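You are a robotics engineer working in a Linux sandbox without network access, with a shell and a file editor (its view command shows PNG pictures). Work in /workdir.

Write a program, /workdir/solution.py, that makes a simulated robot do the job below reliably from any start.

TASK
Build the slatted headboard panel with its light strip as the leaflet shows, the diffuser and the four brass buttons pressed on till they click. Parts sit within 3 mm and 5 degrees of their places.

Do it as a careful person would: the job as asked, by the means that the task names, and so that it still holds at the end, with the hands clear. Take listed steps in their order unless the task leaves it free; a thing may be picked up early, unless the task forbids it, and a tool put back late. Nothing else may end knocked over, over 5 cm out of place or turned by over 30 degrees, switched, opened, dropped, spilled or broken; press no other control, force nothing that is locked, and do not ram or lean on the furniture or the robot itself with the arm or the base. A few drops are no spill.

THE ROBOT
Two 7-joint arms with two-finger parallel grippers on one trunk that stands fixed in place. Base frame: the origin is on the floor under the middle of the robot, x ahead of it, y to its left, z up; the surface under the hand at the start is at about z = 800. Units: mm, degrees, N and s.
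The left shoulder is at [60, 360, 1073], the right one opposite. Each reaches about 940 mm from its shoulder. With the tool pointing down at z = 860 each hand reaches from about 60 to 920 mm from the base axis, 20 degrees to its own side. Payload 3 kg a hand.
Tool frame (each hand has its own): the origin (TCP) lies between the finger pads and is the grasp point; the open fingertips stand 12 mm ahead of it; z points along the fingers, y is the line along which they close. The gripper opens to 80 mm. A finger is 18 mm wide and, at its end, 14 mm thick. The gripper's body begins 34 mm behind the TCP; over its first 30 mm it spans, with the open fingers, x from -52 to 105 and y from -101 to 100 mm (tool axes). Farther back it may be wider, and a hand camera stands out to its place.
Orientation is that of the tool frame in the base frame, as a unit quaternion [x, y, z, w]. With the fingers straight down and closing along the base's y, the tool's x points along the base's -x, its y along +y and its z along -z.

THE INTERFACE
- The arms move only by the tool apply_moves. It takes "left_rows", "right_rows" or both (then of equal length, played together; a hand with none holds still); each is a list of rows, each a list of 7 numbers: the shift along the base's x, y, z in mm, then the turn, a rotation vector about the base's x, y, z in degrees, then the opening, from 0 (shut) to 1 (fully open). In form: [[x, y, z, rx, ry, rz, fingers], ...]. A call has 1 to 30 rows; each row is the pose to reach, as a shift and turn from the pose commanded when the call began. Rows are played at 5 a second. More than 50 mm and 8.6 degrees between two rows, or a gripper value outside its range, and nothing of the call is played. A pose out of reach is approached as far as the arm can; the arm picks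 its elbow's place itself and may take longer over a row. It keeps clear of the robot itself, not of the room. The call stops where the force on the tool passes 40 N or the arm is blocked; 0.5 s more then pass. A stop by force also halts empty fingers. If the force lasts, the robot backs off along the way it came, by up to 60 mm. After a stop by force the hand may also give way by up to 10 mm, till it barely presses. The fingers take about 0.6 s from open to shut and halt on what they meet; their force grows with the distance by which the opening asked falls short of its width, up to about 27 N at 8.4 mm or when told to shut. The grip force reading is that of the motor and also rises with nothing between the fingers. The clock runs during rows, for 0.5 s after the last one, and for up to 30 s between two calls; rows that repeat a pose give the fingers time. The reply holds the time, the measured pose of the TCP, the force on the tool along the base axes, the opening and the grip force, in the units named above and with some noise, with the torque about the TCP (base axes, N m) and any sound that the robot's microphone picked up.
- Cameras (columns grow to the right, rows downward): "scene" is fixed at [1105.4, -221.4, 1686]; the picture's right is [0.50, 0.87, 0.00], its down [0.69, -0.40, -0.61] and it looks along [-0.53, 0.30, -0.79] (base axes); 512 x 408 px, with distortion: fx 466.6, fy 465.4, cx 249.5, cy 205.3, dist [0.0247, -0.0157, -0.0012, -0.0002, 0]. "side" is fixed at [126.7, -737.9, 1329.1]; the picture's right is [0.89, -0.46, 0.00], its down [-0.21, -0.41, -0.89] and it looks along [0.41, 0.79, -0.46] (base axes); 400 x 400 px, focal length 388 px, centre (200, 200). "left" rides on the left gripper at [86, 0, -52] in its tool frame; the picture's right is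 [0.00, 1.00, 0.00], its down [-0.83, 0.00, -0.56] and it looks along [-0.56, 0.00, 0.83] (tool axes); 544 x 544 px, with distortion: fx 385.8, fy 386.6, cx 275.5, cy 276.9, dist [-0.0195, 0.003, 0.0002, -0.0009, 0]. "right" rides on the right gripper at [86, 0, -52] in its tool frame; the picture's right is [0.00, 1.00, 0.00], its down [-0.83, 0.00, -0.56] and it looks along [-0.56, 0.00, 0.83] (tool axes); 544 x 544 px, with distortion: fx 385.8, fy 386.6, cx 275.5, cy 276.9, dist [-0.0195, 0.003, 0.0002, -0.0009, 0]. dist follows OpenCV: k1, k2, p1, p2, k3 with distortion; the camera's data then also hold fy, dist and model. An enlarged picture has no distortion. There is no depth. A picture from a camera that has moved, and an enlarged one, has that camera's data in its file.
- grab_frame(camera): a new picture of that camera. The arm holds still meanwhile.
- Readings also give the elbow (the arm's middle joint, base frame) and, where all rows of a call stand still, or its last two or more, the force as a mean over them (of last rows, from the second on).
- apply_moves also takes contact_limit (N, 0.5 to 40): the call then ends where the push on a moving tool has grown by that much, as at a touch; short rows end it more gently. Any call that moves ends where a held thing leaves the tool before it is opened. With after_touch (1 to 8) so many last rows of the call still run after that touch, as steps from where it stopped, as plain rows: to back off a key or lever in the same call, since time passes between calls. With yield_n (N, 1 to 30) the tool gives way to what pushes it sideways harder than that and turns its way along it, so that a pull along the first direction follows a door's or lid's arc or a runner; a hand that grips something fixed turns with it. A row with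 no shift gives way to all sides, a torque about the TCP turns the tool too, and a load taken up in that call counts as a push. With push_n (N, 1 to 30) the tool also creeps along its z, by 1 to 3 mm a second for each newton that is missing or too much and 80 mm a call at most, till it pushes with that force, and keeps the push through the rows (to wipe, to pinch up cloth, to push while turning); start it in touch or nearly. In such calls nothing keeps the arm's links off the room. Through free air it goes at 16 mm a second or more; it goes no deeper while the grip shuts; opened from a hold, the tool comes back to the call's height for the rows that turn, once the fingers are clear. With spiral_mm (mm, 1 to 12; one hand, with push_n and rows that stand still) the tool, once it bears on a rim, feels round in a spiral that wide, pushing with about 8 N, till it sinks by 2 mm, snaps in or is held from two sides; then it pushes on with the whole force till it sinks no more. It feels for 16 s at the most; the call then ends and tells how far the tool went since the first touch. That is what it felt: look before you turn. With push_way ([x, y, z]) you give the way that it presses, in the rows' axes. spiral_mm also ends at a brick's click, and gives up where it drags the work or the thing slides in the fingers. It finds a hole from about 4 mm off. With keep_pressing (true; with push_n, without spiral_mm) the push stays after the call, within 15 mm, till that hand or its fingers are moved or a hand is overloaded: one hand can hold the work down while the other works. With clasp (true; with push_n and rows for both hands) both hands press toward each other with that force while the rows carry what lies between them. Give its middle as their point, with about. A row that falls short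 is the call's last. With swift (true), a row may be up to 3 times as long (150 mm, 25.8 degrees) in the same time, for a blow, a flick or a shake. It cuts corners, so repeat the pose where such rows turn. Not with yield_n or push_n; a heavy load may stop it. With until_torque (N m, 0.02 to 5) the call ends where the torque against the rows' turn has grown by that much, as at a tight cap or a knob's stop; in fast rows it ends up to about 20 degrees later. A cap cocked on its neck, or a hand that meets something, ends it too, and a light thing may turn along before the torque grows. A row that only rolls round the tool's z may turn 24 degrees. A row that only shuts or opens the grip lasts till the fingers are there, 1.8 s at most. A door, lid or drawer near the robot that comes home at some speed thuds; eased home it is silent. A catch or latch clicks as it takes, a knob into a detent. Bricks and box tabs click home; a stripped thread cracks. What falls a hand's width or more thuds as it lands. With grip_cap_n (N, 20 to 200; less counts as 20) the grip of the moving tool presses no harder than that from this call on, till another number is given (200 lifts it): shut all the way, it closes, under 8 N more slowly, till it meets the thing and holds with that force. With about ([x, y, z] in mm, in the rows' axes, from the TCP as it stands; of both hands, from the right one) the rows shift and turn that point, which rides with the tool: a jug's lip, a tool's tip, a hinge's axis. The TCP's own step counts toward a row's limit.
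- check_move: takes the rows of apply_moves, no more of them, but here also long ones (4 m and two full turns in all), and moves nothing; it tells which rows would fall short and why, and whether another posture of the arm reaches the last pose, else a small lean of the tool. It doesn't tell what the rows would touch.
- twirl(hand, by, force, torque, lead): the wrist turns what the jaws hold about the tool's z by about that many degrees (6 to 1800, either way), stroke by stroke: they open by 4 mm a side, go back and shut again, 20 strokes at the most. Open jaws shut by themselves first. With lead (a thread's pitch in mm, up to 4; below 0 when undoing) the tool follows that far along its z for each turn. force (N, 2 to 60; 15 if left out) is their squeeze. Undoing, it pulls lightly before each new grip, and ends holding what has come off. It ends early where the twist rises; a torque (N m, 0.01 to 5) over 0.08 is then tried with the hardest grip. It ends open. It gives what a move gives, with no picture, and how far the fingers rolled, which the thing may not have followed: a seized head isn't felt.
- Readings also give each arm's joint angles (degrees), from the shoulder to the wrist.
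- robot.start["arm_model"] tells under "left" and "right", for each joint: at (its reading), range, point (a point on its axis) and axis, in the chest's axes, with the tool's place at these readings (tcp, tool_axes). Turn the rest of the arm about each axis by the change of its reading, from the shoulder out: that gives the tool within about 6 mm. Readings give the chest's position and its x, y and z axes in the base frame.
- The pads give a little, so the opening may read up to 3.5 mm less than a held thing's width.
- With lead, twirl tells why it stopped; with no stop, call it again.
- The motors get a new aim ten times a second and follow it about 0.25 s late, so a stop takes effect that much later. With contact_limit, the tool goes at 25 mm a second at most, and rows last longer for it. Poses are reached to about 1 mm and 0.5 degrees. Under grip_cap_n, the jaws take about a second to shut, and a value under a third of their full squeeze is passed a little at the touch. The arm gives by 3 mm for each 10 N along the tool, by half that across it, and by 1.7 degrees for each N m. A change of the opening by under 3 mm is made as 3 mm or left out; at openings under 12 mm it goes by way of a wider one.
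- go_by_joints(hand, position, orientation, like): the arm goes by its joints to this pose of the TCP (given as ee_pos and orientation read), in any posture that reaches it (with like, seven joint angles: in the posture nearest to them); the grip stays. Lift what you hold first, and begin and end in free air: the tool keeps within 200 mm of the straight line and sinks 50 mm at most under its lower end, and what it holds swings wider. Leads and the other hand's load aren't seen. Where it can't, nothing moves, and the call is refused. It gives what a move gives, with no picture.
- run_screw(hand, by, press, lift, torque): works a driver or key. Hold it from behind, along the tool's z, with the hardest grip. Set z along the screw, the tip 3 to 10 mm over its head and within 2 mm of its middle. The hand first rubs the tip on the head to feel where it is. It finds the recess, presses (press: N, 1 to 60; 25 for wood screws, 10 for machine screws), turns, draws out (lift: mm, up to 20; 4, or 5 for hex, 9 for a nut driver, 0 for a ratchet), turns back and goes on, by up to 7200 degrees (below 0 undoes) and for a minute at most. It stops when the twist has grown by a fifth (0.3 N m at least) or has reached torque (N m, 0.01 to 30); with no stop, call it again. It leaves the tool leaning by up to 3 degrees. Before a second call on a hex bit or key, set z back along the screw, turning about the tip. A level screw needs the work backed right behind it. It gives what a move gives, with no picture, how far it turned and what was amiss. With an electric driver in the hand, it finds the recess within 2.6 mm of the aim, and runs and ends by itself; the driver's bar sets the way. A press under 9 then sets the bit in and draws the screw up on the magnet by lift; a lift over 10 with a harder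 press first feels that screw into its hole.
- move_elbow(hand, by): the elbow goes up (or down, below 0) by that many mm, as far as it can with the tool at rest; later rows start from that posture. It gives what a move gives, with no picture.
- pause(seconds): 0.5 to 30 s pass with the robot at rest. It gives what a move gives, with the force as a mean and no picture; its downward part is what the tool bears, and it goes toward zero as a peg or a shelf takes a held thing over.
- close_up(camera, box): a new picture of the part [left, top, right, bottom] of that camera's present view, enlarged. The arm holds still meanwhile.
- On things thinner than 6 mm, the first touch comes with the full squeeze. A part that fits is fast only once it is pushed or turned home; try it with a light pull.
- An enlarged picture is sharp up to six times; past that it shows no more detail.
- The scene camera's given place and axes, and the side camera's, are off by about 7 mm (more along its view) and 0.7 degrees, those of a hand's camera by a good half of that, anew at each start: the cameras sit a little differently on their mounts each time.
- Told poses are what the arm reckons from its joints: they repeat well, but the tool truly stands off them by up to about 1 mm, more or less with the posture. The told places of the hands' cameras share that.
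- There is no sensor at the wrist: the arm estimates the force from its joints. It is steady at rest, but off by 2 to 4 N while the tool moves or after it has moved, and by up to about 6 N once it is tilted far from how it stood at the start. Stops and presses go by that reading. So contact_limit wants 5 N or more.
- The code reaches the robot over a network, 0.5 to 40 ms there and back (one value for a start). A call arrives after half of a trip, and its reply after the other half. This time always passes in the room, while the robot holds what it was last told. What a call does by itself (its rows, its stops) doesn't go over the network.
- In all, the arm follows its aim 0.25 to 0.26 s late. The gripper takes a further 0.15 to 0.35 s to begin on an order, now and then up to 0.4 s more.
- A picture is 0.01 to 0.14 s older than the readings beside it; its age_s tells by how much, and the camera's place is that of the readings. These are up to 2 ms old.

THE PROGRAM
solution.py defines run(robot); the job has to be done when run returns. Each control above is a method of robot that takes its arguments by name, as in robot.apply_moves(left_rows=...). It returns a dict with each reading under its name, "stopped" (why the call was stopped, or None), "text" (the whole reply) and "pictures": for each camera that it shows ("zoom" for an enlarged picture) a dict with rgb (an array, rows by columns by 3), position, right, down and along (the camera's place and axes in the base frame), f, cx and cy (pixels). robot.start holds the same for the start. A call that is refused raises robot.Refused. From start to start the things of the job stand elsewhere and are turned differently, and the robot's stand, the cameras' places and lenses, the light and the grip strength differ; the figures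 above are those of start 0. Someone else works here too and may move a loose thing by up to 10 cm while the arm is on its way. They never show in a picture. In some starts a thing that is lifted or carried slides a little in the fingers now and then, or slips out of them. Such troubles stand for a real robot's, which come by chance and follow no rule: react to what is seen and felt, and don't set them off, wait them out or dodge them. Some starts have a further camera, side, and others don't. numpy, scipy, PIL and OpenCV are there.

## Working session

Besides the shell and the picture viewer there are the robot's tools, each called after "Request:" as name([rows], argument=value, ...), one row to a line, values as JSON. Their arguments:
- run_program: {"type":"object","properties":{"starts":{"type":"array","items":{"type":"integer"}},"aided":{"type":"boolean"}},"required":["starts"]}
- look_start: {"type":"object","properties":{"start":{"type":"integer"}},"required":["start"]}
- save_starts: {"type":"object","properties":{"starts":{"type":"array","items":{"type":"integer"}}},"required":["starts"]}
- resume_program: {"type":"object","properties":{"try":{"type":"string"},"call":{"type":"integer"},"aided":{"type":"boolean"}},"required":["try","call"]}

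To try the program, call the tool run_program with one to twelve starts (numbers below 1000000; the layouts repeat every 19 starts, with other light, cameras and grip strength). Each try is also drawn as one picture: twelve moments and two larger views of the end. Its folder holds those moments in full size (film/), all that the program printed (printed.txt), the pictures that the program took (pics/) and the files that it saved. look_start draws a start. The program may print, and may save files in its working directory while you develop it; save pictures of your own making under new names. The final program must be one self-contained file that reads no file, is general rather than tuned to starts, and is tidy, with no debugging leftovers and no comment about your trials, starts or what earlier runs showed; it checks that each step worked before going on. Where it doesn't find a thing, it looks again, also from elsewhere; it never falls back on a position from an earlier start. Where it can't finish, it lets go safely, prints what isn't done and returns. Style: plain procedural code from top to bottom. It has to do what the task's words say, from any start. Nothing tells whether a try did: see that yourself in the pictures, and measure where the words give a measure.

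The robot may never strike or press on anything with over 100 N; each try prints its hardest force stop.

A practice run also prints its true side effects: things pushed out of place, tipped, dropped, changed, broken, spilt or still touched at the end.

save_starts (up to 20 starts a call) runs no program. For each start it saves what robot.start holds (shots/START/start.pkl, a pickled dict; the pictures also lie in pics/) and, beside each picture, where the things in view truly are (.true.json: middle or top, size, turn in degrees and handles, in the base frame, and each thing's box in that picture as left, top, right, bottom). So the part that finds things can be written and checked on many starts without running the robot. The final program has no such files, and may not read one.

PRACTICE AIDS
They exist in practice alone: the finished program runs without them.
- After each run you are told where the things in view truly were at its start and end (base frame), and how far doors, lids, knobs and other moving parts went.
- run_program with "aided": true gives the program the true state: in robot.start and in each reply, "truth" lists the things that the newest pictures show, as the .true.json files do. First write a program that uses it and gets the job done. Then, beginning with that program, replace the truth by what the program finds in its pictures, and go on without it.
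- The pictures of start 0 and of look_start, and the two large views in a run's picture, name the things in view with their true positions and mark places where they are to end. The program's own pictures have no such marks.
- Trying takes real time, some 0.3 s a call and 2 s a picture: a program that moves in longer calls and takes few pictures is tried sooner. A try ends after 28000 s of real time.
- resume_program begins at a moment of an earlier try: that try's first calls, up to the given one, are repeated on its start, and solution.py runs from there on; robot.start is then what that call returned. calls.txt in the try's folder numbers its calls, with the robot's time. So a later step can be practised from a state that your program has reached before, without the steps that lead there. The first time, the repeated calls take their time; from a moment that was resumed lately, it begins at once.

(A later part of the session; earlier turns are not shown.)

```bash
cd /workdir && cat src/g_arm.py
```

```text
# ---------------------------------------------------------------- moving the arms

DOWN = turn(y=180)
CAMERA_PLACE = np.array([86.0, 0.0, -52.0])
CAMERA_ANGLE = 34.2
FINGER_POINTS = skin(finger_boxes(0)[:4], 3)
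BODY_POINTS = np.vstack([
    skin([box(-21, 21, -101, 101, -46, -34), box(-52, -28, -18, 18, -60, -46), box(70, 106, -16, 16, -66, -42)], 7),
    skin([box(-32, 32, -103, 103, -110, -56), box(0, 110, -16, 16, -95, -66)], 14),
    *[circle(0, 0, z, 56, 20)[:, :3] for z in range(-280, -119, 20)]])
WRIST_POINTS = np.vstack([circle(0, 0, z, np.sqrt(62 ** 2 - z ** 2))[:, :3] for z in (-60, -45, -25, 0, 30)])
# A route is (level, shift along x at its start, in its middle, at its end).
ROUTES = sorted(((level, *shifts) for level in (0, 70, 100, 140, 200, 260, 330)
                 for shifts in ((0, 0, 0), (0, -90, 0), (0, 70, 0), (-80, 0, 0), (0, 0, -80), (-80, 0, -80), (0, -180, 0))),
                key=lambda route: 1.5 * max(route[0], 50) + sum(map(abs, route[1:])))


def reading(hand, name):
    return STATE['reply'][f'{hand}_{name}']


def tool_pose(hand):
    pose = shift(*reading(hand, 'ee_pos'))
    pose[:3, :3] = Rotation.from_quat(reading(hand, 'orientation')).as_matrix()
    return STATE['frame'][hand] @ pose


def in_base(hand, pose):
    return inverse(STATE['frame'][hand]) @ pose


def from_shoulder(hand, point):
    return point - apply(STATE['frame'][hand], [60, 360 * SIDE[hand], 1073])


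def lean_and_yaw(hand, tool):
    """The tool's lean from straight down, its yaw as the wrist has to take it, and the wrist's middle yaw."""
    axis = np.cross([0, 0, -1], tool[:3, 2])
    lean = axis / max(length(axis), 1e-9) * np.degrees(np.arctan2(length(axis), -tool[2, 2]))
    middle = heading(from_shoulder(hand, tool[:3, 3] - 207 * tool[:3, 2])) - 45 * SIDE[hand]
    yaw = heading((turn(*-lean) @ tool @ DOWN)[:, 0])
    return lean, middle + (yaw - middle + 180) % 360 - 180, middle


def wrist_and_forearm(hand, tool):
    """Roughly where the wrist lies from the shoulder, and how the forearm points, with the elbow up."""
    approach = tool[:3, 2]
    forearm = flange = from_shoulder(hand, tool[:3, 3] - 207 * approach)
    for _ in range(3):
        outward = forearm - (forearm @ approach) * approach
        wrist = flange - 88 * outward / length(outward)
        span = length(wrist)
        up = np.array([0, 0, 1]) - wrist[2] * wrist / span ** 2
        bend = np.arccos(np.clip((span ** 2 + 393 ** 2 - 327 ** 2) / (2 * span * 393), -1, 1)) + np.radians(12)
        forearm = np.cos(bend) * wrist / span - np.sin(bend) * up / length(up)
    return wrist, forearm


def reach(hand, tool):
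    """Roughly by how many mm the pose lies inside what the arm reaches."""
    wrist, forearm = wrist_and_forearm(hand, tool)
    _, yaw, middle = lean_and_yaw(hand, tool)
    return min(length(wrist) - 213, 715 - length(wrist), 3 * (160 - abs(yaw - middle)),
               3 * np.degrees(np.arccos(forearm @ tool[:3, 2])))


def between(hand, start, waypoints, step=45.0):
    """The poses of the rows that lead through these waypoints."""
    poses = []
    for goal in waypoints:
        (lean_a, yaw_a, _), (lean_b, yaw_b, _) = lean_and_yaw(hand, start), lean_and_yaw(hand, goal)
        swing = abs(yaw_b - yaw_a) + length(lean_b - lean_a)
        count = int(np.ceil(max(apart(start, goal)[0] / step, swing / 8, 0.01)))
        for done in np.arange(1, count + 1) / count:
            poses.append(shift(*(start + done * (goal - start))[:3, 3]) @ turn(*(lean_a + done * (lean_b - lean_a)))
                         @ turn(z=yaw_a + done * (yaw_b - yaw_a)) @ DOWN)
        start = goal
    return poses


def play(hand, poses, **options):
    """Sends one call of rows, and counts the clicks heard."""
    start = in_base(hand, STATE['aim'][hand])
    rows = [[*(pose - start)[:3, 3], *turn_vector(pose @ inverse(start)), STATE['opening'][hand] / 80]
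            for pose in (in_base(hand, pose) for pose in poses)]
    STATE['reply'] = STATE['robot'].apply_moves(**{f'{hand}_rows': np.array(rows).tolist()}, **options)
    STATE['aim'][hand] = poses[-1]
    STATE['clicks'] += any(line.startswith('heard') and ('snap' in line or 'click' in line)
                           for line in STATE['reply']['text'].splitlines())
    dbg_reply(hand, options)  #DBG


def move(hand, waypoints, step=45.0, **options):
    """Moves along straight lines. Returns whether the hand got to the end; if not, it rests where it got to."""
    poses = between(hand, STATE['aim'][hand], waypoints, step)
    poses.append(poses[-1])
    for first in range(0, len(poses), 30):
        play(hand, poses[first:first + 30], **options)
        aim = STATE['aim'][hand]
        if not STATE['reply']['stopped'] and not options and max(apart(tool_pose(hand), aim)) > 1.2:
            play(hand, [aim] * 3)
        distance, angle = apart(tool_pose(hand), aim)
        if STATE['reply']['stopped'] or distance > 4 or angle > 3:
            if not options or not STATE['reply']['stopped']: dbg('SHORT', hand, aim[:3, 3].round(), distance, angle, dbg_text(), reading(hand, 'joint angles'), reach(hand, aim))  #DBG
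            if not STATE['reply']['stopped']:
                play(hand, (between(hand, aim, [tool_pose(hand)]) + [tool_pose(hand)] * 2)[:30])
            STATE['aim'][hand] = tool_pose(hand)
            return False
        if not options:
            miss = inverse(aim) @ tool_pose(hand)
            STATE['aim'][hand] = aim @ twist((1 if distance > 1.5 else 0.4) * np.r_[miss[:3, 3], turn_vector(miss)])
    return True


def set_fingers(hand, opening):
    STATE['opening'][hand] = opening
    play(hand, [STATE['aim'][hand]] * 2)


def obstacles(without=()):
    """Relief maps of everything on the bench: one for the fingers, and a wider one for the rest of the hand."""
    parts = [part for part in STATE['parts'] if not any(part is other for other in without)]
    heights = np.maximum(relief(STATE['fixed'] + STATE['screens'][:1] + parts), STATE['clutter'])
    return cv2.dilate(heights, np.ones((3, 3))), cv2.dilate(heights, np.ones((7, 7)))


def overhang_gap(points):
    """How far the points stay from the noses of the drill and the glue gun, less a margin."""
    gaps = [np.inf]
    for nose in STATE['screens'][1:]:
        x, y, z = apply(inverse(nose['pose']), points).T
        for _, _, radius, foot, top in SHAPES[nose['kind']]['posts']:
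            gaps.append(np.max([np.hypot(x, y) - radius, foot - z, z - top], 0).min())
    return min(gaps) - 12


def clearance(maps, hand, tool, gap, load=()):
    """How far the fingers, the hand, the wrist and the points of the load stay from what is on the bench."""
    finger = FINGER_POINTS + [0, gap / 2, 0]
    fingers = apply(tool, np.vstack([finger, finger * [1, -1, 1]]))
    wrist = wrist_and_forearm(hand, tool)[0] - from_shoulder(hand, np.zeros(3))
    rest = np.vstack([apply(tool, np.vstack([BODY_POINTS, *load])), wrist + WRIST_POINTS])
    above = min((points[:, 2] - heights[cells(points)]).min() for points, heights in zip((fingers, rest), maps))
    return min(above, overhang_gap(np.vstack([fingers[::5], rest])))


def raised(pose, level):
    return shift(z=max(level - pose[2, 3], 0)) @ pose


def route(hand, goal, part):
    """The waypoints of a low and short way to the goal that is clear and in reach, or None."""
    start, maps, gap = STATE['aim'][hand], obstacles([part]), max(STATE['opening'][hand], reading(hand, 'finger_gap'))
    load = [apply(part['hold'], skin(SHAPES[part['kind']]['boxes'], 8))] if part else []
    wanted = min(18, *(clearance(maps, hand, pose, gap, load) - 1 for pose in (start, goal)))
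    best, best_fault = None, 10 * max(wanted, 3)
    for level, back_out, detour, come_in in ROUTES:
        if 0 < level < min(start[2, 3], goal[2, 3]):
            continue
        leave, arrive = shift(x=back_out) @ start, shift(x=come_in) @ goal
        a, b = raised(leave, level), raised(arrive, level)
        straight = between(hand, a, [b], 20)
        ways = [leave, a] + [shift(x=detour) @ straight[len(straight) // 2]] * (detour != 0) + [b, arrive, goal]
        ways = [way for way, last in zip(ways, [start] + ways) if max(apart(way, last)) > 1e-3] or [goal]
        poses = between(hand, start, ways, 20)
        fault = shortfall = max(0, *(3 - reach(hand, pose) for pose in poses))
        for pose in poses:
            if fault < best_fault:
                fault = max(fault, shortfall + 10 * (wanted - clearance(maps, hand, pose, gap, load)))
        if fault == 0:
            return ways
        if fault < best_fault:
            best, best_fault = ways, fault
    dbg('POOR ROUTE', hand, best_fault, start[:3, 3].round(), goal[:3, 3].round())  #DBG
    return best


def unwind(hand, part):
    """Brings the shoulder's joints back to their middle where the arm has wound itself round them."""
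    if abs(reading(hand, 'joint angles')[2]) < 50:
        return
    x, y, z = STATE['aim'][hand][:3, 3]
    level = shift(min(x, 20), y, max(z, 130)) @ turn(z=lean_and_yaw(hand, STATE['aim'][hand])[1]) @ DOWN
    ways = route(hand, level, part) or route(hand, raised(STATE['aim'][hand], 130), part)
    if ways and move(hand, ways):
        pose, joints = in_base(hand, STATE['aim'][hand]), reading(hand, 'joint angles')
        like = [-SIDE[hand] * float(heading(from_shoulder(hand, level[:3, 3]))), 10, 0, joints[3], 0, joints[5], joints[6]]
        orientation = Rotation.from_matrix(pose[:3, :3]).as_quat()
        with suppress(STATE['robot'].Refused):
            STATE['reply'] = STATE['robot'].go_by_joints(hand=hand, position=pose[:3, 3].tolist(),
                                                         orientation=orientation.tolist(), like=like)
        dbg('UNWIND', hand, joints, reading(hand, 'joint angles'))  #DBG
        STATE['aim'][hand] = tool_pose(hand)


def travel(hand, goal, part=None):
    """Takes the hand, and the part in it, to the goal. Returns whether it got there."""
    for _ in range(2):
        unwind(hand, part)
        ways = route(hand, goal, part)
        if ways and move(hand, ways):
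            return True
        if not ways or STATE['reply']['stopped']:
            break
    return False


def park(hand):
    """Takes the hand out of the way, to its own side."""
    goal = STATE['frame'][hand] @ shift(330, 640 * SIDE[hand], 1180) @ turn(z=20 * SIDE[hand]) @ DOWN
    if apart(STATE['aim'][hand], goal)[0] > 20 and not travel(hand, goal):
        move(hand, [raised(STATE['aim'][hand], goal[2, 3]), goal])


def take_turn(hand):
    """Only one hand works over the bench at a time."""
    park(other_hand(hand))
    STATE['hand'] = hand


def other_hand(hand):
    return HANDS[hand == HANDS[0]]


# ---------------------------------------------------------------- looking

def snap(hand):
    STATE['reply'] = {**STATE['reply'], **STATE['robot'].grab_frame(camera=hand)}
    return make_view(hand, STATE['reply']['pictures'][hand], tool_pose(hand), reading(hand, 'finger_gap'))


def view_pose(point, distance, yaw, tilt):
    """The tool's pose for a look at the point, which then lies a little above the picture's middle."""
    attitude = turn(z=yaw) @ turn(y=CAMERA_ANGLE - tilt - 6) @ DOWN
    sight = apply(turn(z=yaw) @ turn(y=-tilt), [0, 0, -1])
    return shift(*(point - distance * sight - apply(attitude, CAMERA_PLACE))) @ attitude


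def find_viewpoint(hand, point, distance, yaw, tilt, maps):
    """The pose nearest to the wanted look that is clear, in reach and not screened."""
    changes = lattice((0, 40, 90), (0, -20, 20, -40, 40, -70, 70), (0, -10, 10, -20, 20, -32))
    for farther, swing, nod in changes[np.argsort(abs(changes) @ [0.3, 0.7, 1], kind='stable')]:
        tool = view_pose(point, distance + farther, yaw + swing, tilt + nod)
        screened = any(behind(np.array([point]), apply(tool, CAMERA_PLACE), screen['pose'], SHAPES[screen['kind']]['boxes'], 4)[0]
                       for screen in STATE['screens'] if point[2] < 100)
        if not screened and reach(hand, tool) > 25 and clearance(maps, hand, tool, 80) > 25:
            return tool
    return None


def look(hand, point, looks):
    """Pictures of the point; each look is (distance, swing from the arm's own direction, tilt)."""
    take_turn(hand)
    STATE['opening'][hand] = 80
    views, maps, point = [], obstacles(), np.array(point, float)
    goals = [find_viewpoint(hand, point, distance, heading(from_shoulder(hand, point)) + swing, tilt, maps)
             for distance, swing, tilt in looks]
    goals = [goal for goal in goals if goal is not None]
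    while goals:
        yaw = lean_and_yaw(hand, STATE['aim'][hand])[1]
        if travel(hand, goals.pop(int(np.argmin([abs(lean_and_yaw(hand, goal)[1] - yaw) for goal in goals])))):
            views.append(snap(hand))
    return views


def looking_hand(point):
    """The hand that is at work, unless the point lies much better for the other one."""
    spans = {hand: length(from_shoulder(hand, point)[:2]) for hand in HANDS}
    hand = STATE['hand']
    return hand if spans[hand] < max(800, spans[other_hand(hand)]) else other_hand(hand)
```

```bash
cd /workdir && cat src/h_survey.py
```

```text
# ---------------------------------------------------------------- getting to know the bench

WANTED = {'batten': 2, 'channel': 1, 'strip': 1, 'diffuser': 1, 'oak slat': 4, 'walnut slat': 2, 'rail': 2, 'button': 4}
ZONES = ((20, 350), (10, -340), (-90, 0))
FAR_ZONES = ((-110, 470), (170, 430), (-110, -480), (140, -450), (90, 120), (90, -120), (-130, 200), (-130, -200))


def change_frame(hand, panel):
    """From now on this hand's poses are given in the frame of the panel."""
    STATE['frame'][hand] = inverse(panel) @ STATE['frame'][hand]
    STATE['aim'][hand] = inverse(panel) @ STATE['aim'][hand]


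def find_panel():
    """Looks for the panel from high above. Returns the view that shows it, or None."""
    for hand, y in (('left', 80), ('right', -80), ('left', 300), ('right', -300)):
        take_turn(hand)
        middle = np.array([530, y, 800 - TABLE_LEVEL])
        move(hand, [view_pose(middle, 500, 0, 8)])
        view = snap(hand)
        panel = spot_panel(view, middle)
        if panel is not None:
            panel = fit_pose([view], 'panel', panel, (4, 4, 0, 0, 0, 2))
            if clarity([view], 'panel', panel) > 0.4:
                for each in HANDS:
                    change_frame(each, panel)
                return {**view, **{key: inverse(panel) @ view[key] for key in ('told', 'eye', 'tool')}}
    return None


def measure_screen(views, screen, spread, leads=((0, 0),)):
    """Fits something tall, starting at each of these shifts from where it is thought to be."""
    kind = screen['kind']
    poses = [search_pose(views, kind, shift(*lead) @ screen['pose'], spread) for lead in leads]
    poses = [fit_pose(views, kind, pose, np.divide(spread, 3)) for pose in poses]
    screen['pose'] = max(poses, key=lambda pose: share(support(views, kind, pose)[0]))
    dbg(screen['kind'], screen['pose'][:3, 3], heading(screen['pose'][:, 0]), share(support(views, kind, screen['pose'])[0]))  #DBG


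def calibrate_hand(hand):
    for distance in (330, 370):
        views = look(hand, (0, 0, 0), [(distance, -65, 25), (distance, 0, 38), (distance, 65, 25)])
        across = np.cross([0, 0, 1], from_shoulder(hand, np.zeros(3)))
        for way in (-90, 90):
            views += look(hand, way * across / length(across), [(distance + 60, 0, 5)])
        panel = calibrate(hand, views, np.eye(4))
        if panel is not None:
            dbg('calibrated', hand, len(views), STATE['dbg'][0][:12], np.median(abs(STATE['dbg'][1])))  #DBG
            STATE['tint'][hand] = board_colour([{**view, **{key: inverse(panel) @ view[key] for key in ('eye', 'tool')}} for view in views])
            change_frame(hand, panel)
            return True
    return False


def stereo_heights(views, points):
    """How high the marks and edges over these points lie that two views show alike; elsewhere, the table's level."""
    baseline = (views[0]['eye'] - views[-1]['eye'])[:3, 3] * [1, 1, 0]
    step, levels, matches = baseline / (length(baseline) + 1e-9), np.arange(TABLE_LEVEL, 80, 2), []
    for level in levels:
        spots = points * [1, 1, 0] + [0, 0, level]
        a, b = (np.log((sample(view['image'], project(view, spots - step)) + 8)
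                       / (sample(view['image'], project(view, spots + step)) + 8)) for view in (views[0], views[-1]))
        matches.append(2 * cv2.blur((a * b).sum(2), (5, 5)) / (cv2.blur((a * a + b * b).sum(2), (5, 5)) + 0.008))
    heights = levels[np.argmax(matches, 0)]
    rivals = np.where(abs(levels[:, None, None] - heights) > 9, matches, 0).max(0)
    return cv2.erode(np.where(np.max(matches, 0) > np.maximum(rivals + 0.2, 0.65), heights, TABLE_LEVEL), np.ones((2, 2)))


def note_clutter(views, middle, half):
    """Whatever else stands on the table counts as an obstacle: first what stands out clearly, then wide, faint patches."""
    unlike = np.inf
    for view, rise in product(views, (2, 14)):
        image, points, seen = top_view(view, (*middle, TABLE_LEVEL + rise), half, CELL, STATE['screens'] + STATE['parts'])
        shades, beside = shade_of(view, cv2.blur(image, (3, 3))), on_bench(points) & (off_board(points) > 4)
        change = length((shades - np.median(shades[seen & beside], 0)) / (0.7, 0.055, 0.09))
        unlike = np.minimum(unlike, np.where(seen, change, np.inf) * np.where(beside, 1, np.nan))
    heights, free = stereo_heights(views, points), np.isfinite(unlike)
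    for limit, least in ((2.2, 5), (0.9, 9)):
        odd = cv2.morphologyEx((free & (unlike > limit)).astype(np.uint8), cv2.MORPH_OPEN, np.ones((least, least)))
        free &= odd == 0
        for contour in cv2.findContours(odd, cv2.RETR_EXTERNAL, cv2.CHAIN_APPROX_SIMPLE)[0]:
            patch = cv2.fillConvexPoly(np.zeros_like(odd), cv2.convexHull(contour), 1)
            width = 2 * CELL * cv2.distanceTransform(patch, cv2.DIST_L2, 3).max()
            likely = np.sort(heights[(patch > 0) & (heights < TABLE_LEVEL + 1.8 * width)])
            np.maximum.at(STATE['clutter'], cells(points[patch > 0]), max([*likely[-5:-4], TABLE_LEVEL]))


def note_part(part):
    """Adds a part to those known, and takes it out of the clutter. Of each kind only the likeliest are kept."""
    row, column = cells(part['pose'][:3, 3])
    if abs(STATE['clutter'][row, column] - part['pose'][2, 3] - 10) < 12:
        cv2.floodFill(STATE['clutter'], None, (int(column), int(row)), TABLE_LEVEL)
    size = SHAPES[part['kind']]['size'] / 2 + 3
    around = apply(part['pose'], lattice(*[np.arange(-half, half, 1.3) for half in size[:2]], [0]))
    STATE['clutter'][cells(around[on_bench(around)])] = TABLE_LEVEL
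    STATE['parts'].append(part)
    same = sorted(parts_of(part['kind']), key=lambda other: -other['clarity'] - other['placed'])
    for extra in same[WANTED[part['kind']]:]:
        forget(extra)


def forget(part):
    STATE['parts'] = [other for other in STATE['parts'] if other is not part]


def parts_of(kind):
    return [part for part in STATE['parts'] if part['kind'] == kind]


def loose_parts():
    return [part for part in STATE['parts'] if not part['placed']]


def neighbours(part):
    return STATE['fixed'][:1] + STATE['screens'] + [other for other in STATE['parts'] if other is not part]


def refit(views, part, up=(0, 0, 1)):
    """Fits a part from where it was last seen. Returns the pose, and how clearly each edge sample shows."""
    kind, rise = part['kind'], abs(up @ part['pose'][:3, :3])
    views, others = edge_views(kind, views), neighbours(part)
    pose = fit_pose(views, kind, part['pose'], np.r_[1.5 - 1.1 * rise, (0.4 + 0.3 * rise) * (kind != 'button')], others)
    return pose, support(views, kind, pose, others)[0]


def take_stock(views, middle, half):
    """Checks the known parts against the views and looks for the missing and doubtful ones. Returns those found."""
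    for part in loose_parts():
        values = refit(views, part)[1]
        if len(values) > 25 and values.mean() < 0.35:
            part['clarity'] = min(part['clarity'], values.mean())
    sure = [part for part in STATE['parts'] if part['placed'] or part['clarity'] > SURE]
    kinds = [kind for kind in WANTED if sum(part['kind'] == kind for part in sure) < WANTED[kind]]
    hints = [part for part in loose_parts() if part['clarity'] <= SURE and part['kind'] != 'button' and over_panel(part['pose'][:3, 3])]
    found = find_bars(views, kinds, middle, half, sure, hints)
    if 'button' in kinds:
        found += find_buttons(views, middle, half, sure + found)
    for part in found:
        rivals = [other for other in loose_parts() if overlap(part, other) > 0.3]
        if all(other['clarity'] < part['clarity'] for other in rivals):
            for other in rivals:
                part['misses'] = other['misses']
                forget(other)
            note_part(part)
    dbg_save('stock', views=[view['call'] for view in views], middle=middle, half=half, sure=sure, kinds=kinds, hints=hints, found=found)  #DBG
    return [part for part in found if any(part is other for other in STATE['parts'])]


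def scan(middle, distance=450):
    """Looks over a zone of the bench and notes the parts there. Returns the views."""
    middle = np.array([*middle, BOARD_LEVEL], float)
    hand = min(HANDS, key=lambda hand: length(from_shoulder(hand, middle)) - 150 * (hand == STATE['hand']))
    views = look(hand, middle, [(distance, -35, 16), (distance, 35, 16)])
    take_stock(views, middle, 0.62 * distance)
    dbg_parts('scan')  #DBG
    return views


def survey():
    """Finds the panel, calibrates both hands on it and takes stock of the parts. Returns whether that worked."""
    for hand in HANDS:
        move(hand, [raised(STATE['aim'][hand], 1200)])
    view = find_panel()
    if view is None:
        return False
    STATE['fixed'] = [make_thing('panel', np.eye(4)), make_thing('jig', np.eye(4))]
    for zone in KEEP_OUT:
        rows, columns = cells(np.array(zone))
        STATE['clutter'][rows[0]:rows[1] + 1, columns[0]:columns[1] + 1] = 400
    STATE['screens'] = leaflet, *noses = [make_thing('leaflet', shift(158, 0, TABLE_LEVEL)),
                                          make_thing('drill', shift(180, 380, 180) @ turn(y=90)),
                                          make_thing('glue gun', shift(110, -550, 100) @ turn(z=-60) @ turn(y=90))]
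    measure_screen([view], leaflet, (7, 10, 0, 0, 0, 2.5), lattice(range(-15, 46, 15), range(-100, 101, 20)))
    for hand, zone, nose in zip(HANDS, ZONES, noses):
        if not calibrate_hand(hand):
            return False
        measure_screen(look(hand, apply(nose['pose'], [0, 0, 60]), [(300, -35, 30), (300, 35, 30)]), nose, (4, 15, 20, 2, 0, 0))
        views = scan(zone)
        if views:
            note_clutter(views, np.add(zone, (80, 0)), 260)
    measure_screen(scan(ZONES[2]), leaflet, (5, 7, 0, 0, 0, 1.5), lattice((-12, 0, 12), (-15, 0, 15)))
    return True


def inspect(part):
    """Takes a close look at a loose part. Returns the part as freshly measured, or None where it is gone."""
    kind, size = part['kind'], SHAPES[part['kind']]['size'][0]
    distance = max(1.15 * size + 60, 170)
    for _ in range(2):
        place = part['pose'][:3, 3]
        views = look(looking_hand(place), place, [(distance, -35, 26), (distance, 35, 26)])
        for other in loose_parts():
            if other['kind'] == kind and length(other['pose'][:3, 3] - place) < 30:
                other['clarity'] = min(other['clarity'], DOUBTFUL)
        found = [other for other in take_stock(views, place, size / 2 + 100) if other['kind'] == kind]
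        forget(part)
        if not found:
            dbg('GONE', kind, place)  #DBG
            return None
        part = min(found, key=lambda other: length(other['pose'][:3, 3] - place) - 150 * other['clarity'])
        dbg_part('inspect', part)  #DBG
        if len(views) == 2 and length(part['pose'][:3, 3] - place) < 40:
            break
    return part


def look_for(kind, place):
    """Looks for a part that has gone missing about this place, and on the panel, where it would be in the way."""
    for middle, distance in ((place[:2], 300), ((0, 0), 360), (place[:2], 450)):
        if sum(part['placed'] or part['clarity'] > 0.55 for part in parts_of(kind)) < WANTED[kind]:
            scan(middle, distance)


def locate(kind, seat):
    """A loose part of this kind, freshly measured. Searches the whole bench where none is known."""
    for zone in [None] + [(zone, 450) for zone in ZONES] + [(zone, 320) for zone in FAR_ZONES]:
        if zone:
            scan(*zone)
        for _ in range(WANTED[kind] + 1):
            loose = [part for part in loose_parts() if part['kind'] == kind]
            if not loose:
                break
            known = min(loose, key=lambda part: awkwardness(part, seat))
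            part = inspect(known)
            if part:
                return part
            look_for(kind, known['pose'][:3, 3])
    return None


def awkwardness(part, seat):
    """Parts that lie on the panel come first, and doubtful ones last."""
    place = part['pose'][:3, 3]
    return length(place - seat[:3, 3]) - 2000 * over_panel(place) + 1000 * (part['clarity'] < 0.6) + 100 * len(part['misses'])
```

```bash
cd /workdir && cat src/i_plan.py
```

```text
# ---------------------------------------------------------------- choosing a grasp
# For each kind: how deep the fingers reach down its sides, and how far from its middle toward the
# camera they take it (so that the camera sees an end or a hole); the better choices come first.

GRASPS = {
    'batten': ((17, 13, 9), (18, -18)),
    'channel': ((12, 8), (8, 20, 0, 35, -20)),
    'strip': ((4.5,), (0, 15, 28, -12)),
    'diffuser': ((7,), (8, 18, 30, 0)),
    'oak slat': ((12, 7), (8, 20, 0, 35, 50, -20)),
    'walnut slat': ((12, 7), (8, 20, 0, 35, 50, -20)),
    'rail': ((12,), (40,)),
    'button': ((11, 8), (0,)),
}
HOVER = 45
PITCHES = (0, 12, -12, 24, 36)
TIPPING_PITCHES = (48, 42, 36, -30, -25, -20)
SPARE_SPOTS = lattice((-165, -100, -30, 40), (0, -120, 120, -230, 230, -300, 300, -370, 370), (0, 90))


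def is_upright(kind, pose):
    return tilt_of(pose) < (22 if kind == 'button' else 45)


def grasp_frame(part):
    """The part's frame with z upward and y across the jaws, and its size along those axes."""
    if part['kind'] == 'button':
        axis = part['pose'][:3, 2]
        yaw = heading(axis) * (abs(axis[2]) <= 0.92)
        return shift(*part['pose'][:3, 3]) @ turn(z=yaw), np.array([18, 18, 15 + 3 * length(axis[:2])])
    return stance(part['kind'], part['pose'])


def grasp_pose(frame, size, yaw, offset, depth, pitch):
    """With a pitch above 0 the camera's side of the hand is raised."""
    tip = 12 * np.cos(np.radians(pitch)) + 9 * abs(np.sin(np.radians(pitch)))
    return frame @ turn(z=yaw) @ shift(pitch / 12 - offset, 0, size[2] / 2 + tip - depth) @ turn(y=pitch) @ DOWN


def grasps(part, depths, offsets, pitches):
    """The grasps that are clear and in reach, the best first."""
    frame, size = grasp_frame(part)
    maps, found = obstacles([part]), []
    any_way_round = part['kind'] == 'button' and abs(part['pose'][2, 2]) > 0.92
    for yaw, offset, depth, pitch in lattice(range(0, 360, 10 if any_way_round else 180), offsets, depths, pitches):
        if part['kind'] == 'button' and depth < 7 + abs(pitch) / 12:  # the pads would meet only its dome
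            continue
        tool = grasp_pose(frame, size, yaw, offset, depth, pitch)
        misses = sum(distance < 8 and angle < 25 for distance, angle in (apart(tool, miss) for miss in part['misses']))
        for hand in HANDS:
            margin = min(reach(hand, tool), reach(hand, shift(z=HOVER) @ tool))
            if margin < 10 or clearance(maps, hand, shift(z=HOVER) @ tool, 60) < 4:
                continue
            rooms = [(min(clearance(maps, hand, tool, size[1] + play), 2), play) for play in (16, 9, 4)]
            room, play = max(rooms, key=lambda pair: pair[0] + pair[1] / 40)
            cost = (12 * (2 - room) + (16 - play) / 2 + 2 * offsets.index(offset) + 8 * depths.index(depth)
                    + abs(pitch) / 2 + max(0, 50 - margin) / 4 + 6 * (hand != STATE['hand']) + 10 * misses)
            if room > 0:
                found.append({'hand': hand, 'tool': tool, 'up': np.array([0, 0, 1]), 'width': size[1], 'play': play,
                              'hold': inverse(tool) @ part['pose'], 'cost': cost})
    return sorted(found, key=lambda grasp: grasp['cost'])


def equal_poses(kind, pose):
    """The poses in which a part looks the same."""
    yaws = {'rail': (0,), 'button': range(0, 360, 15)}.get(kind, (0, 180))
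    return [pose @ turn(z=yaw) for yaw in yaws]


def best_goal(hand, hold, goals, width, maps):
    """Of these poses for a held part, the one that suits the arm best, and its cost; None where none will do."""
    best, best_cost, yaw_now = None, np.inf, lean_and_yaw(hand, STATE['aim'][hand])[1]
    for goal in goals:
        tool = goal @ inverse(hold)
        margin = min(reach(hand, tool), reach(hand, shift(z=50) @ tool))
        _, yaw, middle = lean_and_yaw(hand, tool)
        cost = max(0, 50 - margin) / 4 + abs(yaw - middle) / 60 + abs(yaw - yaw_now) / 200
        if margin >= 10 and cost < best_cost and clearance(maps, hand, tool, width + 4) > -0.5:
            best, best_cost = goal, cost
    return best, best_cost


def seat_maps(part):
    """What is in the way at a part's seat. The fingers just fit between the slats, so these are left out."""
    return obstacles([part] + [other for other in STATE['parts'] if other['placed'] and other['kind'] not in ('batten', 'button')])


def plan_seating(part, seat):
    """The cheapest grasp with which one hand brings the part straight to its seat, or None."""
    kind, maps, best = part['kind'], seat_maps(part), None
    for grasp in grasps(part, *GRASPS[kind], PITCHES):
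        if best and grasp['cost'] >= best['cost']:
            break
        cost = grasp['cost'] + best_goal(grasp['hand'], grasp['hold'], equal_poses(kind, seat), grasp['width'], maps)[1]
        if cost < (best['cost'] if best else np.inf):
            best = {**grasp, 'cost': cost}
    return best


def plan_pick(part, seat):
    """The grasp for seating the part, else one for turning it over or for taking it to a better place. May be None."""
    kind, (_, size) = part['kind'], grasp_frame(part)
    offsets = tuple(dict.fromkeys(way * min(span, size[0] / 2 - 9) for span in (18, 54, 90, 126) for way in (1, -1)))
    if is_upright(kind, part['pose']):
        options = [plan_seating(part, seat)]
        if options[0] is None:
            depths = GRASPS[kind][0]
            options = grasps(part, depths, offsets, PITCHES + (-24,)) or grasps(part, depths[:1], offsets, (42, 48))
    elif kind == 'button':
        options = grasps(part, (size[2] - 2, size[2] - 5), offsets, TIPPING_PITCHES + (0,))
        options.sort(key=lambda grasp: grasp['cost'] + 3 * min(tilt_of(turn(y=pitch) @ DOWN @ grasp['hold']) for pitch in (-25, 48)))
    else:
        depths = (0.62 * size[2], 0.35 * size[2])
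        options = (grasps(part, depths, (66 if size[0] == 160 else 54,), (0, 12))
                   or grasps(part, depths, offsets, PITCHES + (-24,)))
    return options[0] if options else None


def supposing(part, pose, plan, seat):
    """What this way of planning gives if the part lay in that pose."""
    kept, part['pose'] = part['pose'], pose
    grasp = plan(part, seat)
    part['pose'] = kept
    return grasp


def find_blocker(part, seat):
    """A loose neighbour without which the part is much easier to take, and that can itself be taken; or None."""
    known, points = STATE['parts'], apply(part['pose'], skin(SHAPES[part['kind']]['boxes'], 20))
    grasp = plan_pick(part, seat)
    for other in loose_parts():
        gap = (abs(apply(inverse(other['pose']), points)) - SHAPES[other['kind']]['size'] / 2).max(1).min()
        if other is not part and gap < 100 and len(other['misses']) < 2:
            forget(other)
            freed = plan_pick(part, seat)
            STATE['parts'] = known
            if freed and (grasp is None or freed['cost'] < grasp['cost'] - 5) and plan_pick(other, seat):
                return other
    return None


def fingertip_poses(points, maps):
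    """The hands, with their poses, that can set shut fingers on one of these points."""
    tools = [shift(*point) @ turn(z=yaw) @ shift(z=12) @ DOWN for point in points for yaw in range(0, 360, 15)]
    return [(hand, tool) for hand in HANDS for tool in tools if reach(hand, tool) > 15 and clearance(maps, hand, tool, 0) > 0]


def plan_slide(part, seat):
    """Hand, pose and way for drawing the part by its top to where it can be taken, or None."""
    (frame, size), maps = grasp_frame(part), obstacles([part])
    sole = apply(frame, lattice(np.linspace(-1, 1, 21), (-1, 1), (-1,)) * (size / 2 - [4, 4, 0]))
    floor, best, best_cost = np.minimum(maps[0][cells(sole)], sole[:, 2]), None, np.inf
    touches = fingertip_poses(apply(frame, lattice((0, -0.25, 0.25), (0, -0.25, 0.25), (0.5,)) * size), maps)
    for distance, yaw in lattice((25, 50), range(0, 360, 20)):
        way = apply(turn(z=yaw), [distance, 0, 0])
        steps = [done * way for done in np.linspace(8 / distance, 1, 8)]
        if best_cost < 20 or any(abs(maps[0][cells(sole + step)] - floor).max() > 3 for step in steps):
            continue
        touch = next(((hand, tool) for hand, tool in touches if reach(hand, shift(*way) @ tool) > 15
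                      and all(clearance(maps, hand, shift(*step) @ tool, 0) > 0 for step in steps)), None)
        grasp = touch and supposing(part, shift(*way) @ part['pose'], plan_pick, seat)
        if grasp and grasp['cost'] < best_cost:
            best, best_cost = (*touch, way), grasp['cost']
    return best


def spare_places(part, seat):
    """Level poses on free patches of the board: first those from where the part can be seated, the nearest first."""
    heights, size, second_best = obstacles([part])[1], SHAPES[part['kind']]['size'], []
    around = lattice(np.arange(-size[0] / 2 - 14, size[0] / 2 + 15, 4), np.arange(-size[1] / 2 - 18, size[1] / 2 + 19, 4), [0])
    sole = lattice([-0.45, 0.45], [-1, 1], [0]) * size
    distances = length(SPARE_SPOTS[:, :2] - seat[:2, 3]) + 0.5 * length(SPARE_SPOTS[:, :2] - part['pose'][:2, 3])
    for x, y, yaw in SPARE_SPOTS[np.argsort(distances)]:
        place = shift(x, y, BOARD_LEVEL + size[2] / 2) @ turn(z=yaw)
        if heights[cells(apply(place, around))].max() < BOARD_LEVEL + 1 and off_board(apply(place, sole)).max() < -8:
            for pose in (place, place @ turn(z=180))[:1 + (part['kind'] == 'rail')]:
                plan = supposing(part, pose, plan_seating, seat)
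                if plan and plan['cost'] < 25:
                    yield pose
                else:
                    second_best.append(pose)
    yield from second_best


def resting_goals(part, place):
    """Groups of poses in which the held part could be set down at this place, the better groups first.

    A bar keeps the side up that is up in the hand. A button is tipped as far toward standing as the hand can.
    """
    kind, in_hand = part['kind'], DOWN @ part['hold']
    if kind != 'button':
        frame, size = stance(kind, in_hand)
        level = shift(*place[:2, 3], BOARD_LEVEL + size[2] / 2) @ turn(z=heading(place[:, 0]))
        return [[pose @ inverse(frame) @ in_hand for pose in equal_poses(kind, level)]]
    attitudes = sorted((turn(y=pitch) @ shift(*-in_hand[:3, 3]) @ in_hand for pitch in TIPPING_PITCHES + PITCHES), key=tilt_of)
    return [[shift(*place[:2, 3], BOARD_LEVEL + 12) @ turn(z=yaw) @ attitude for yaw in range(0, 360, 30)] for attitude in attitudes[:3]]
```

```bash
cd /workdir && cat src/j_handle.py
```

```text
# ---------------------------------------------------------------- picking and setting down

def hold_spread(part, hold, slide, nod, slack):
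    """A spread for a part in the jaws, in its own axes: it can slide and nod between the pads, and little else."""
    across = abs(hold[1, :3])
    spread = np.r_[slide * (1 - across) + slack * across, nod * across + slack * (1 - across)]
    return spread * (1, 1, 1, 1, 1, part['kind'] != 'button')


def is_held(hand, part):
    return 'width' in part and part['width'] - 4 < reading(hand, 'finger_gap') < part['width'] + 2.5


def back_off(hand, distance=40, way=(0, 0, 1)):
    move(hand, [shift(*np.multiply(way, distance)) @ STATE['aim'][hand]])


def let_go(hand, part, play, way=(0, 0, 1)):
    set_fingers(hand, part.pop('width') + play)
    back_off(hand, 40, way)


def take(part, grasp):
    """Checks from close by that the part is still where it was, and grips it. Returns whether that worked."""
    hand, up = grasp['hand'], grasp['up']
    pose, values = refit([snap(hand)], part, up)
    dbg('pick', part['kind'], hand, 'cost', grasp['cost'], 'play', grasp['play'], 'hold', grasp['hold'][:3, 3], 'pitch', tilt_of(DOWN @ grasp['hold']), 'fix', (inverse(part['pose']) @ pose)[:3, 3], apart(pose, part['pose'])[1], 'support', values.mean(), len(values))  #DBG
    if share(values) < 0.5:
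        return False
    part['pose'], tool = pose, pose @ inverse(grasp['hold'])
    set_fingers(hand, grasp['width'] + grasp['play'])
    move(hand, [shift(*HOVER * up) @ tool])
    if move(hand, [tool], 5, contact_limit=10) or apart(tool_pose(hand), tool)[0] < 2:
        hold = inverse(tool_pose(hand)) @ pose
        hold[1, 3] = 0
        dbg('  miss', (inverse(tool) @ tool_pose(hand))[:3, 3])  #DBG
        set_fingers(hand, 0)
        dbg('  gap', reading(hand, 'finger_gap'))  #DBG
        if is_held(hand, grasp):
            part.update(hold=hold, width=grasp['width'])
            return True
        set_fingers(hand, grasp['width'] + grasp['play'])
    dbg('  TAKE FAILED', (inverse(tool) @ tool_pose(hand))[:3, 3])  #DBG
    back_off(hand, HOVER, up)
    return False


def pick(part, grasp):
    """Lifts a part off the bench. Returns whether it is in the hand."""
    hand = grasp['hand']
    take_turn(hand)
    STATE['opening'][hand] = 60
    if not (travel(hand, shift(z=HOVER) @ grasp['tool']) and take(part, grasp)):
        part['misses'].append(grasp['tool'])
        return False
    move(hand, [shift(z=12) @ STATE['aim'][hand], shift(z=HOVER) @ STATE['aim'][hand]], 12)
    return still_held(hand, part)


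def still_held(hand, part):
    """Keeps track of a carried part. One that has slipped out is looked for under the hand."""
    part['pose'] = tool_pose(hand) @ part['hold']
    if is_held(hand, part):
        return True
    dbg('LOST', part['kind'], part['pose'][:3, 3], reading(hand, 'finger_gap'))  #DBG
    let_go(hand, part, 20)
    forget(part)
    look_for(part['kind'], part['pose'][:3, 3])
    return False


def measure_hold(hand, part):
    """Looks how the part sits in the fingers. Returns the view, or None where it can't be made out."""
    kind, view = part['kind'], snap(hand)
    views, part['pose'] = edge_views(kind, [view]), view['tool'] @ part['hold']
    ends_seen = (~support(views, kind, part['pose'])[1]).sum() > 5
    pose, best = None, 0.5
    for slide, nod in ((1.2, 1), (3, 2)) if kind == 'button' else ((1.2, 1), (5, 5), (9, 10), (20, 2)):
        trial = search_pose(views, kind, part['pose'], hold_spread(part, part['hold'], slide, nod, 0.3))
        trial = fit_pose(views, kind, trial, hold_spread(part, part['hold'], 1.2, 1, 0.4))
        merit = clarity(views, kind, trial) if ends_seen else share(support(views, kind, trial)[0])
        if merit > best:
            pose, best = trial, merit + (0.1 if kind == 'button' else 0.05)
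        if best > 0.8:
            break
    dbg_hover(view, part, pose)  #DBG
    if pose is None:
        dbg('  HOLD NOT SEEN', merit)  #DBG
        return None
    if kind == 'button':  # one view tells little about the distance of so small a thing
        sight = (pose - view['eye'])[:3, 3]
        pose = shift(*0.85 * sight * (sight @ (part['pose'] - pose)[:3, 3]) / (sight @ sight)) @ pose
    dbg('  hold change', (inverse(part['pose']) @ pose)[:3, 3], turn_vector(inverse(part['pose']) @ pose), 'merit', best - 0.05, slide)  #DBG
    part['pose'], part['hold'] = pose, inverse(view['tool']) @ pose
    return view


def carry(hand, part, goal):
    """Brings the held part to this pose in free air. Returns whether it is there."""
    arrived = travel(hand, goal @ inverse(part['hold']), part)
    return still_held(hand, part) and arrived


def height_over(hand, part, goal):
    part['pose'] = tool_pose(hand) @ part['hold']
    return part['pose'][2, 3] - goal[2, 3]


def lower(hand, part, goal, force):
    """Lowers the held part till it bears. Returns how high above the goal it stays."""
    move(hand, [shift(z=-1.5) @ goal @ inverse(part['hold'])], 2.5, contact_limit=force)
    dbg('  lowered', (tool_pose(hand) @ part['hold'] - goal)[:3, 3], reading(hand, 'force'), bool(STATE['reply']['stopped']))  #DBG
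    return height_over(hand, part, goal)


def set_down(hand, part, goal):
    """Sets the held part down on the board. Returns whether it got there."""
    if not carry(hand, part, shift(z=35) @ goal):
        return False
    if part['kind'] != 'button':
        measure_hold(hand, part)
    lower(hand, part, goal, 8)
    if not still_held(hand, part):
        return False
    let_go(hand, part, 12)
    return True


def put_aside(hand, part, seat):
    """Sets the held part down on a free patch of the board, or else right under the hand."""
    maps = obstacles([part])
    for place in islice(spare_places(part, seat), 12):
        goals = (best_goal(hand, part['hold'], group, part['width'] + 8, maps)[0] for group in resting_goals(part, place))
        goal = next((goal for goal in goals if goal is not None), None)
        if goal is not None: dbg('aside', part['kind'], goal[:3, 3], tilt_of(goal))  #DBG
        if goal is not None and (set_down(hand, part, goal) or not is_held(hand, part)):
            return
    dbg('NO SPARE PLACE')  #DBG
    move(hand, [shift(z=TABLE_LEVEL - part['pose'][2, 3]) @ STATE['aim'][hand]], 4, contact_limit=7)
    part['pose'] = tool_pose(hand) @ part['hold']
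    let_go(hand, part, 12)


def touch_down(hand, tool):
    """Brings shut fingers down to just over this pose. Returns whether they got near it."""
    take_turn(hand)
    STATE['opening'][hand] = 0
    if not travel(hand, shift(z=30) @ tool):
        return False
    set_fingers(hand, 0)
    move(hand, [shift(z=8) @ tool], 5, contact_limit=9)
    return True


def slide(part, hand, tool, way):
    """Draws a part along the bench with a light push on its top."""
    if touch_down(hand, tool):
        if not move(hand, [shift(z=-5) @ tool], 1.5, contact_limit=6):
            dbg('SLIDE', part['kind'], way, 'touch', tool_pose(hand)[2, 3] - tool[2, 3], reading(hand, 'force'))  #DBG
            pressing = shift(z=-1.2) @ STATE['aim'][hand]
            move(hand, [pressing, shift(*way) @ pressing], 3, contact_limit=15)
            dbg('  slid', (tool_pose(hand) - tool)[:3, 3], reading(hand, 'force'))  #DBG
            part.update(pose=shift(*(tool_pose(hand) - tool)[:2, 3]) @ part['pose'], misses=[])
        back_off(hand, 30)


def move_aside(part, seat):
    """Takes a part that is in the way to a free patch of the board."""
    grasp = plan_pick(part, seat)
    if grasp and pick(part, grasp):
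        put_aside(grasp['hand'], part, seat)


def make_room(part, seat):
    """For a part that the fingers can't get round: takes a neighbour away, or slides it into the open."""
    blocker = find_blocker(part, seat)
    plan = not blocker and plan_slide(part, seat)
    dbg('MAKE ROOM', part['kind'], blocker and blocker['kind'], plan and plan[2])  #DBG
    part['misses'].append(part['pose'])
    if plan:
        slide(part, *plan)
    blocker = blocker and inspect(blocker)
    if blocker:
        move_aside(blocker, seat)


def hand_over(giver, part):
    """Passes a bar to the other hand, which takes it a quarter turn further round. Returns whether that worked."""
    taker, kind, in_hand = other_hand(giver), part['kind'], DOWN @ part['hold']
    meeting = shift(*apply(STATE['frame'][giver], [440, 0, 0])[:2], 140)
    sides = {hand: meeting @ turn(x=-45 * SIDE[hand]) for hand in HANDS}
    roll, size = inverse(stance(kind, in_hand)[0]) @ in_hand, stance(kind, in_hand)[1][[0, 2, 1]]
    up = sides[taker][:3, 2]
    goal = max((sides[giver] @ turn(z=yaw) @ roll for yaw in (0, 180)), key=lambda pose: (pose[:3, 2] - 0.1 * pose[:3, 1]) @ up)
    if not carry(giver, part, goal) or measure_hold(giver, part) is None:
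        return False
    given = apply(inverse(meeting), STATE['aim'][giver][:3, 3])[0]
    tool = grasp_pose(sides[taker], size, 180 * (given < 0), 108 - abs(given), min(12, 0.45 * size[2]), 0)
    tool = part['pose'] @ inverse(goal) @ tool
    grasp = {'hand': taker, 'up': up, 'width': size[1], 'play': 18, 'hold': inverse(tool) @ part['pose'], 'cost': 0}
    STATE['opening'][taker], given_part = 60, dict(part)
    passed = travel(taker, shift(*200 * up) @ tool) and move(taker, [shift(*HOVER * up) @ tool], 25) and take(part, grasp)
    if passed:
        let_go(giver, given_part, 18, sides[giver][:3, 2])
    keeper, idle = (taker, giver) if passed else (giver, taker)
    back_off(idle, 160, sides[idle][:3, 2])
    take_turn(keeper)
    return still_held(keeper, part) and passed
```

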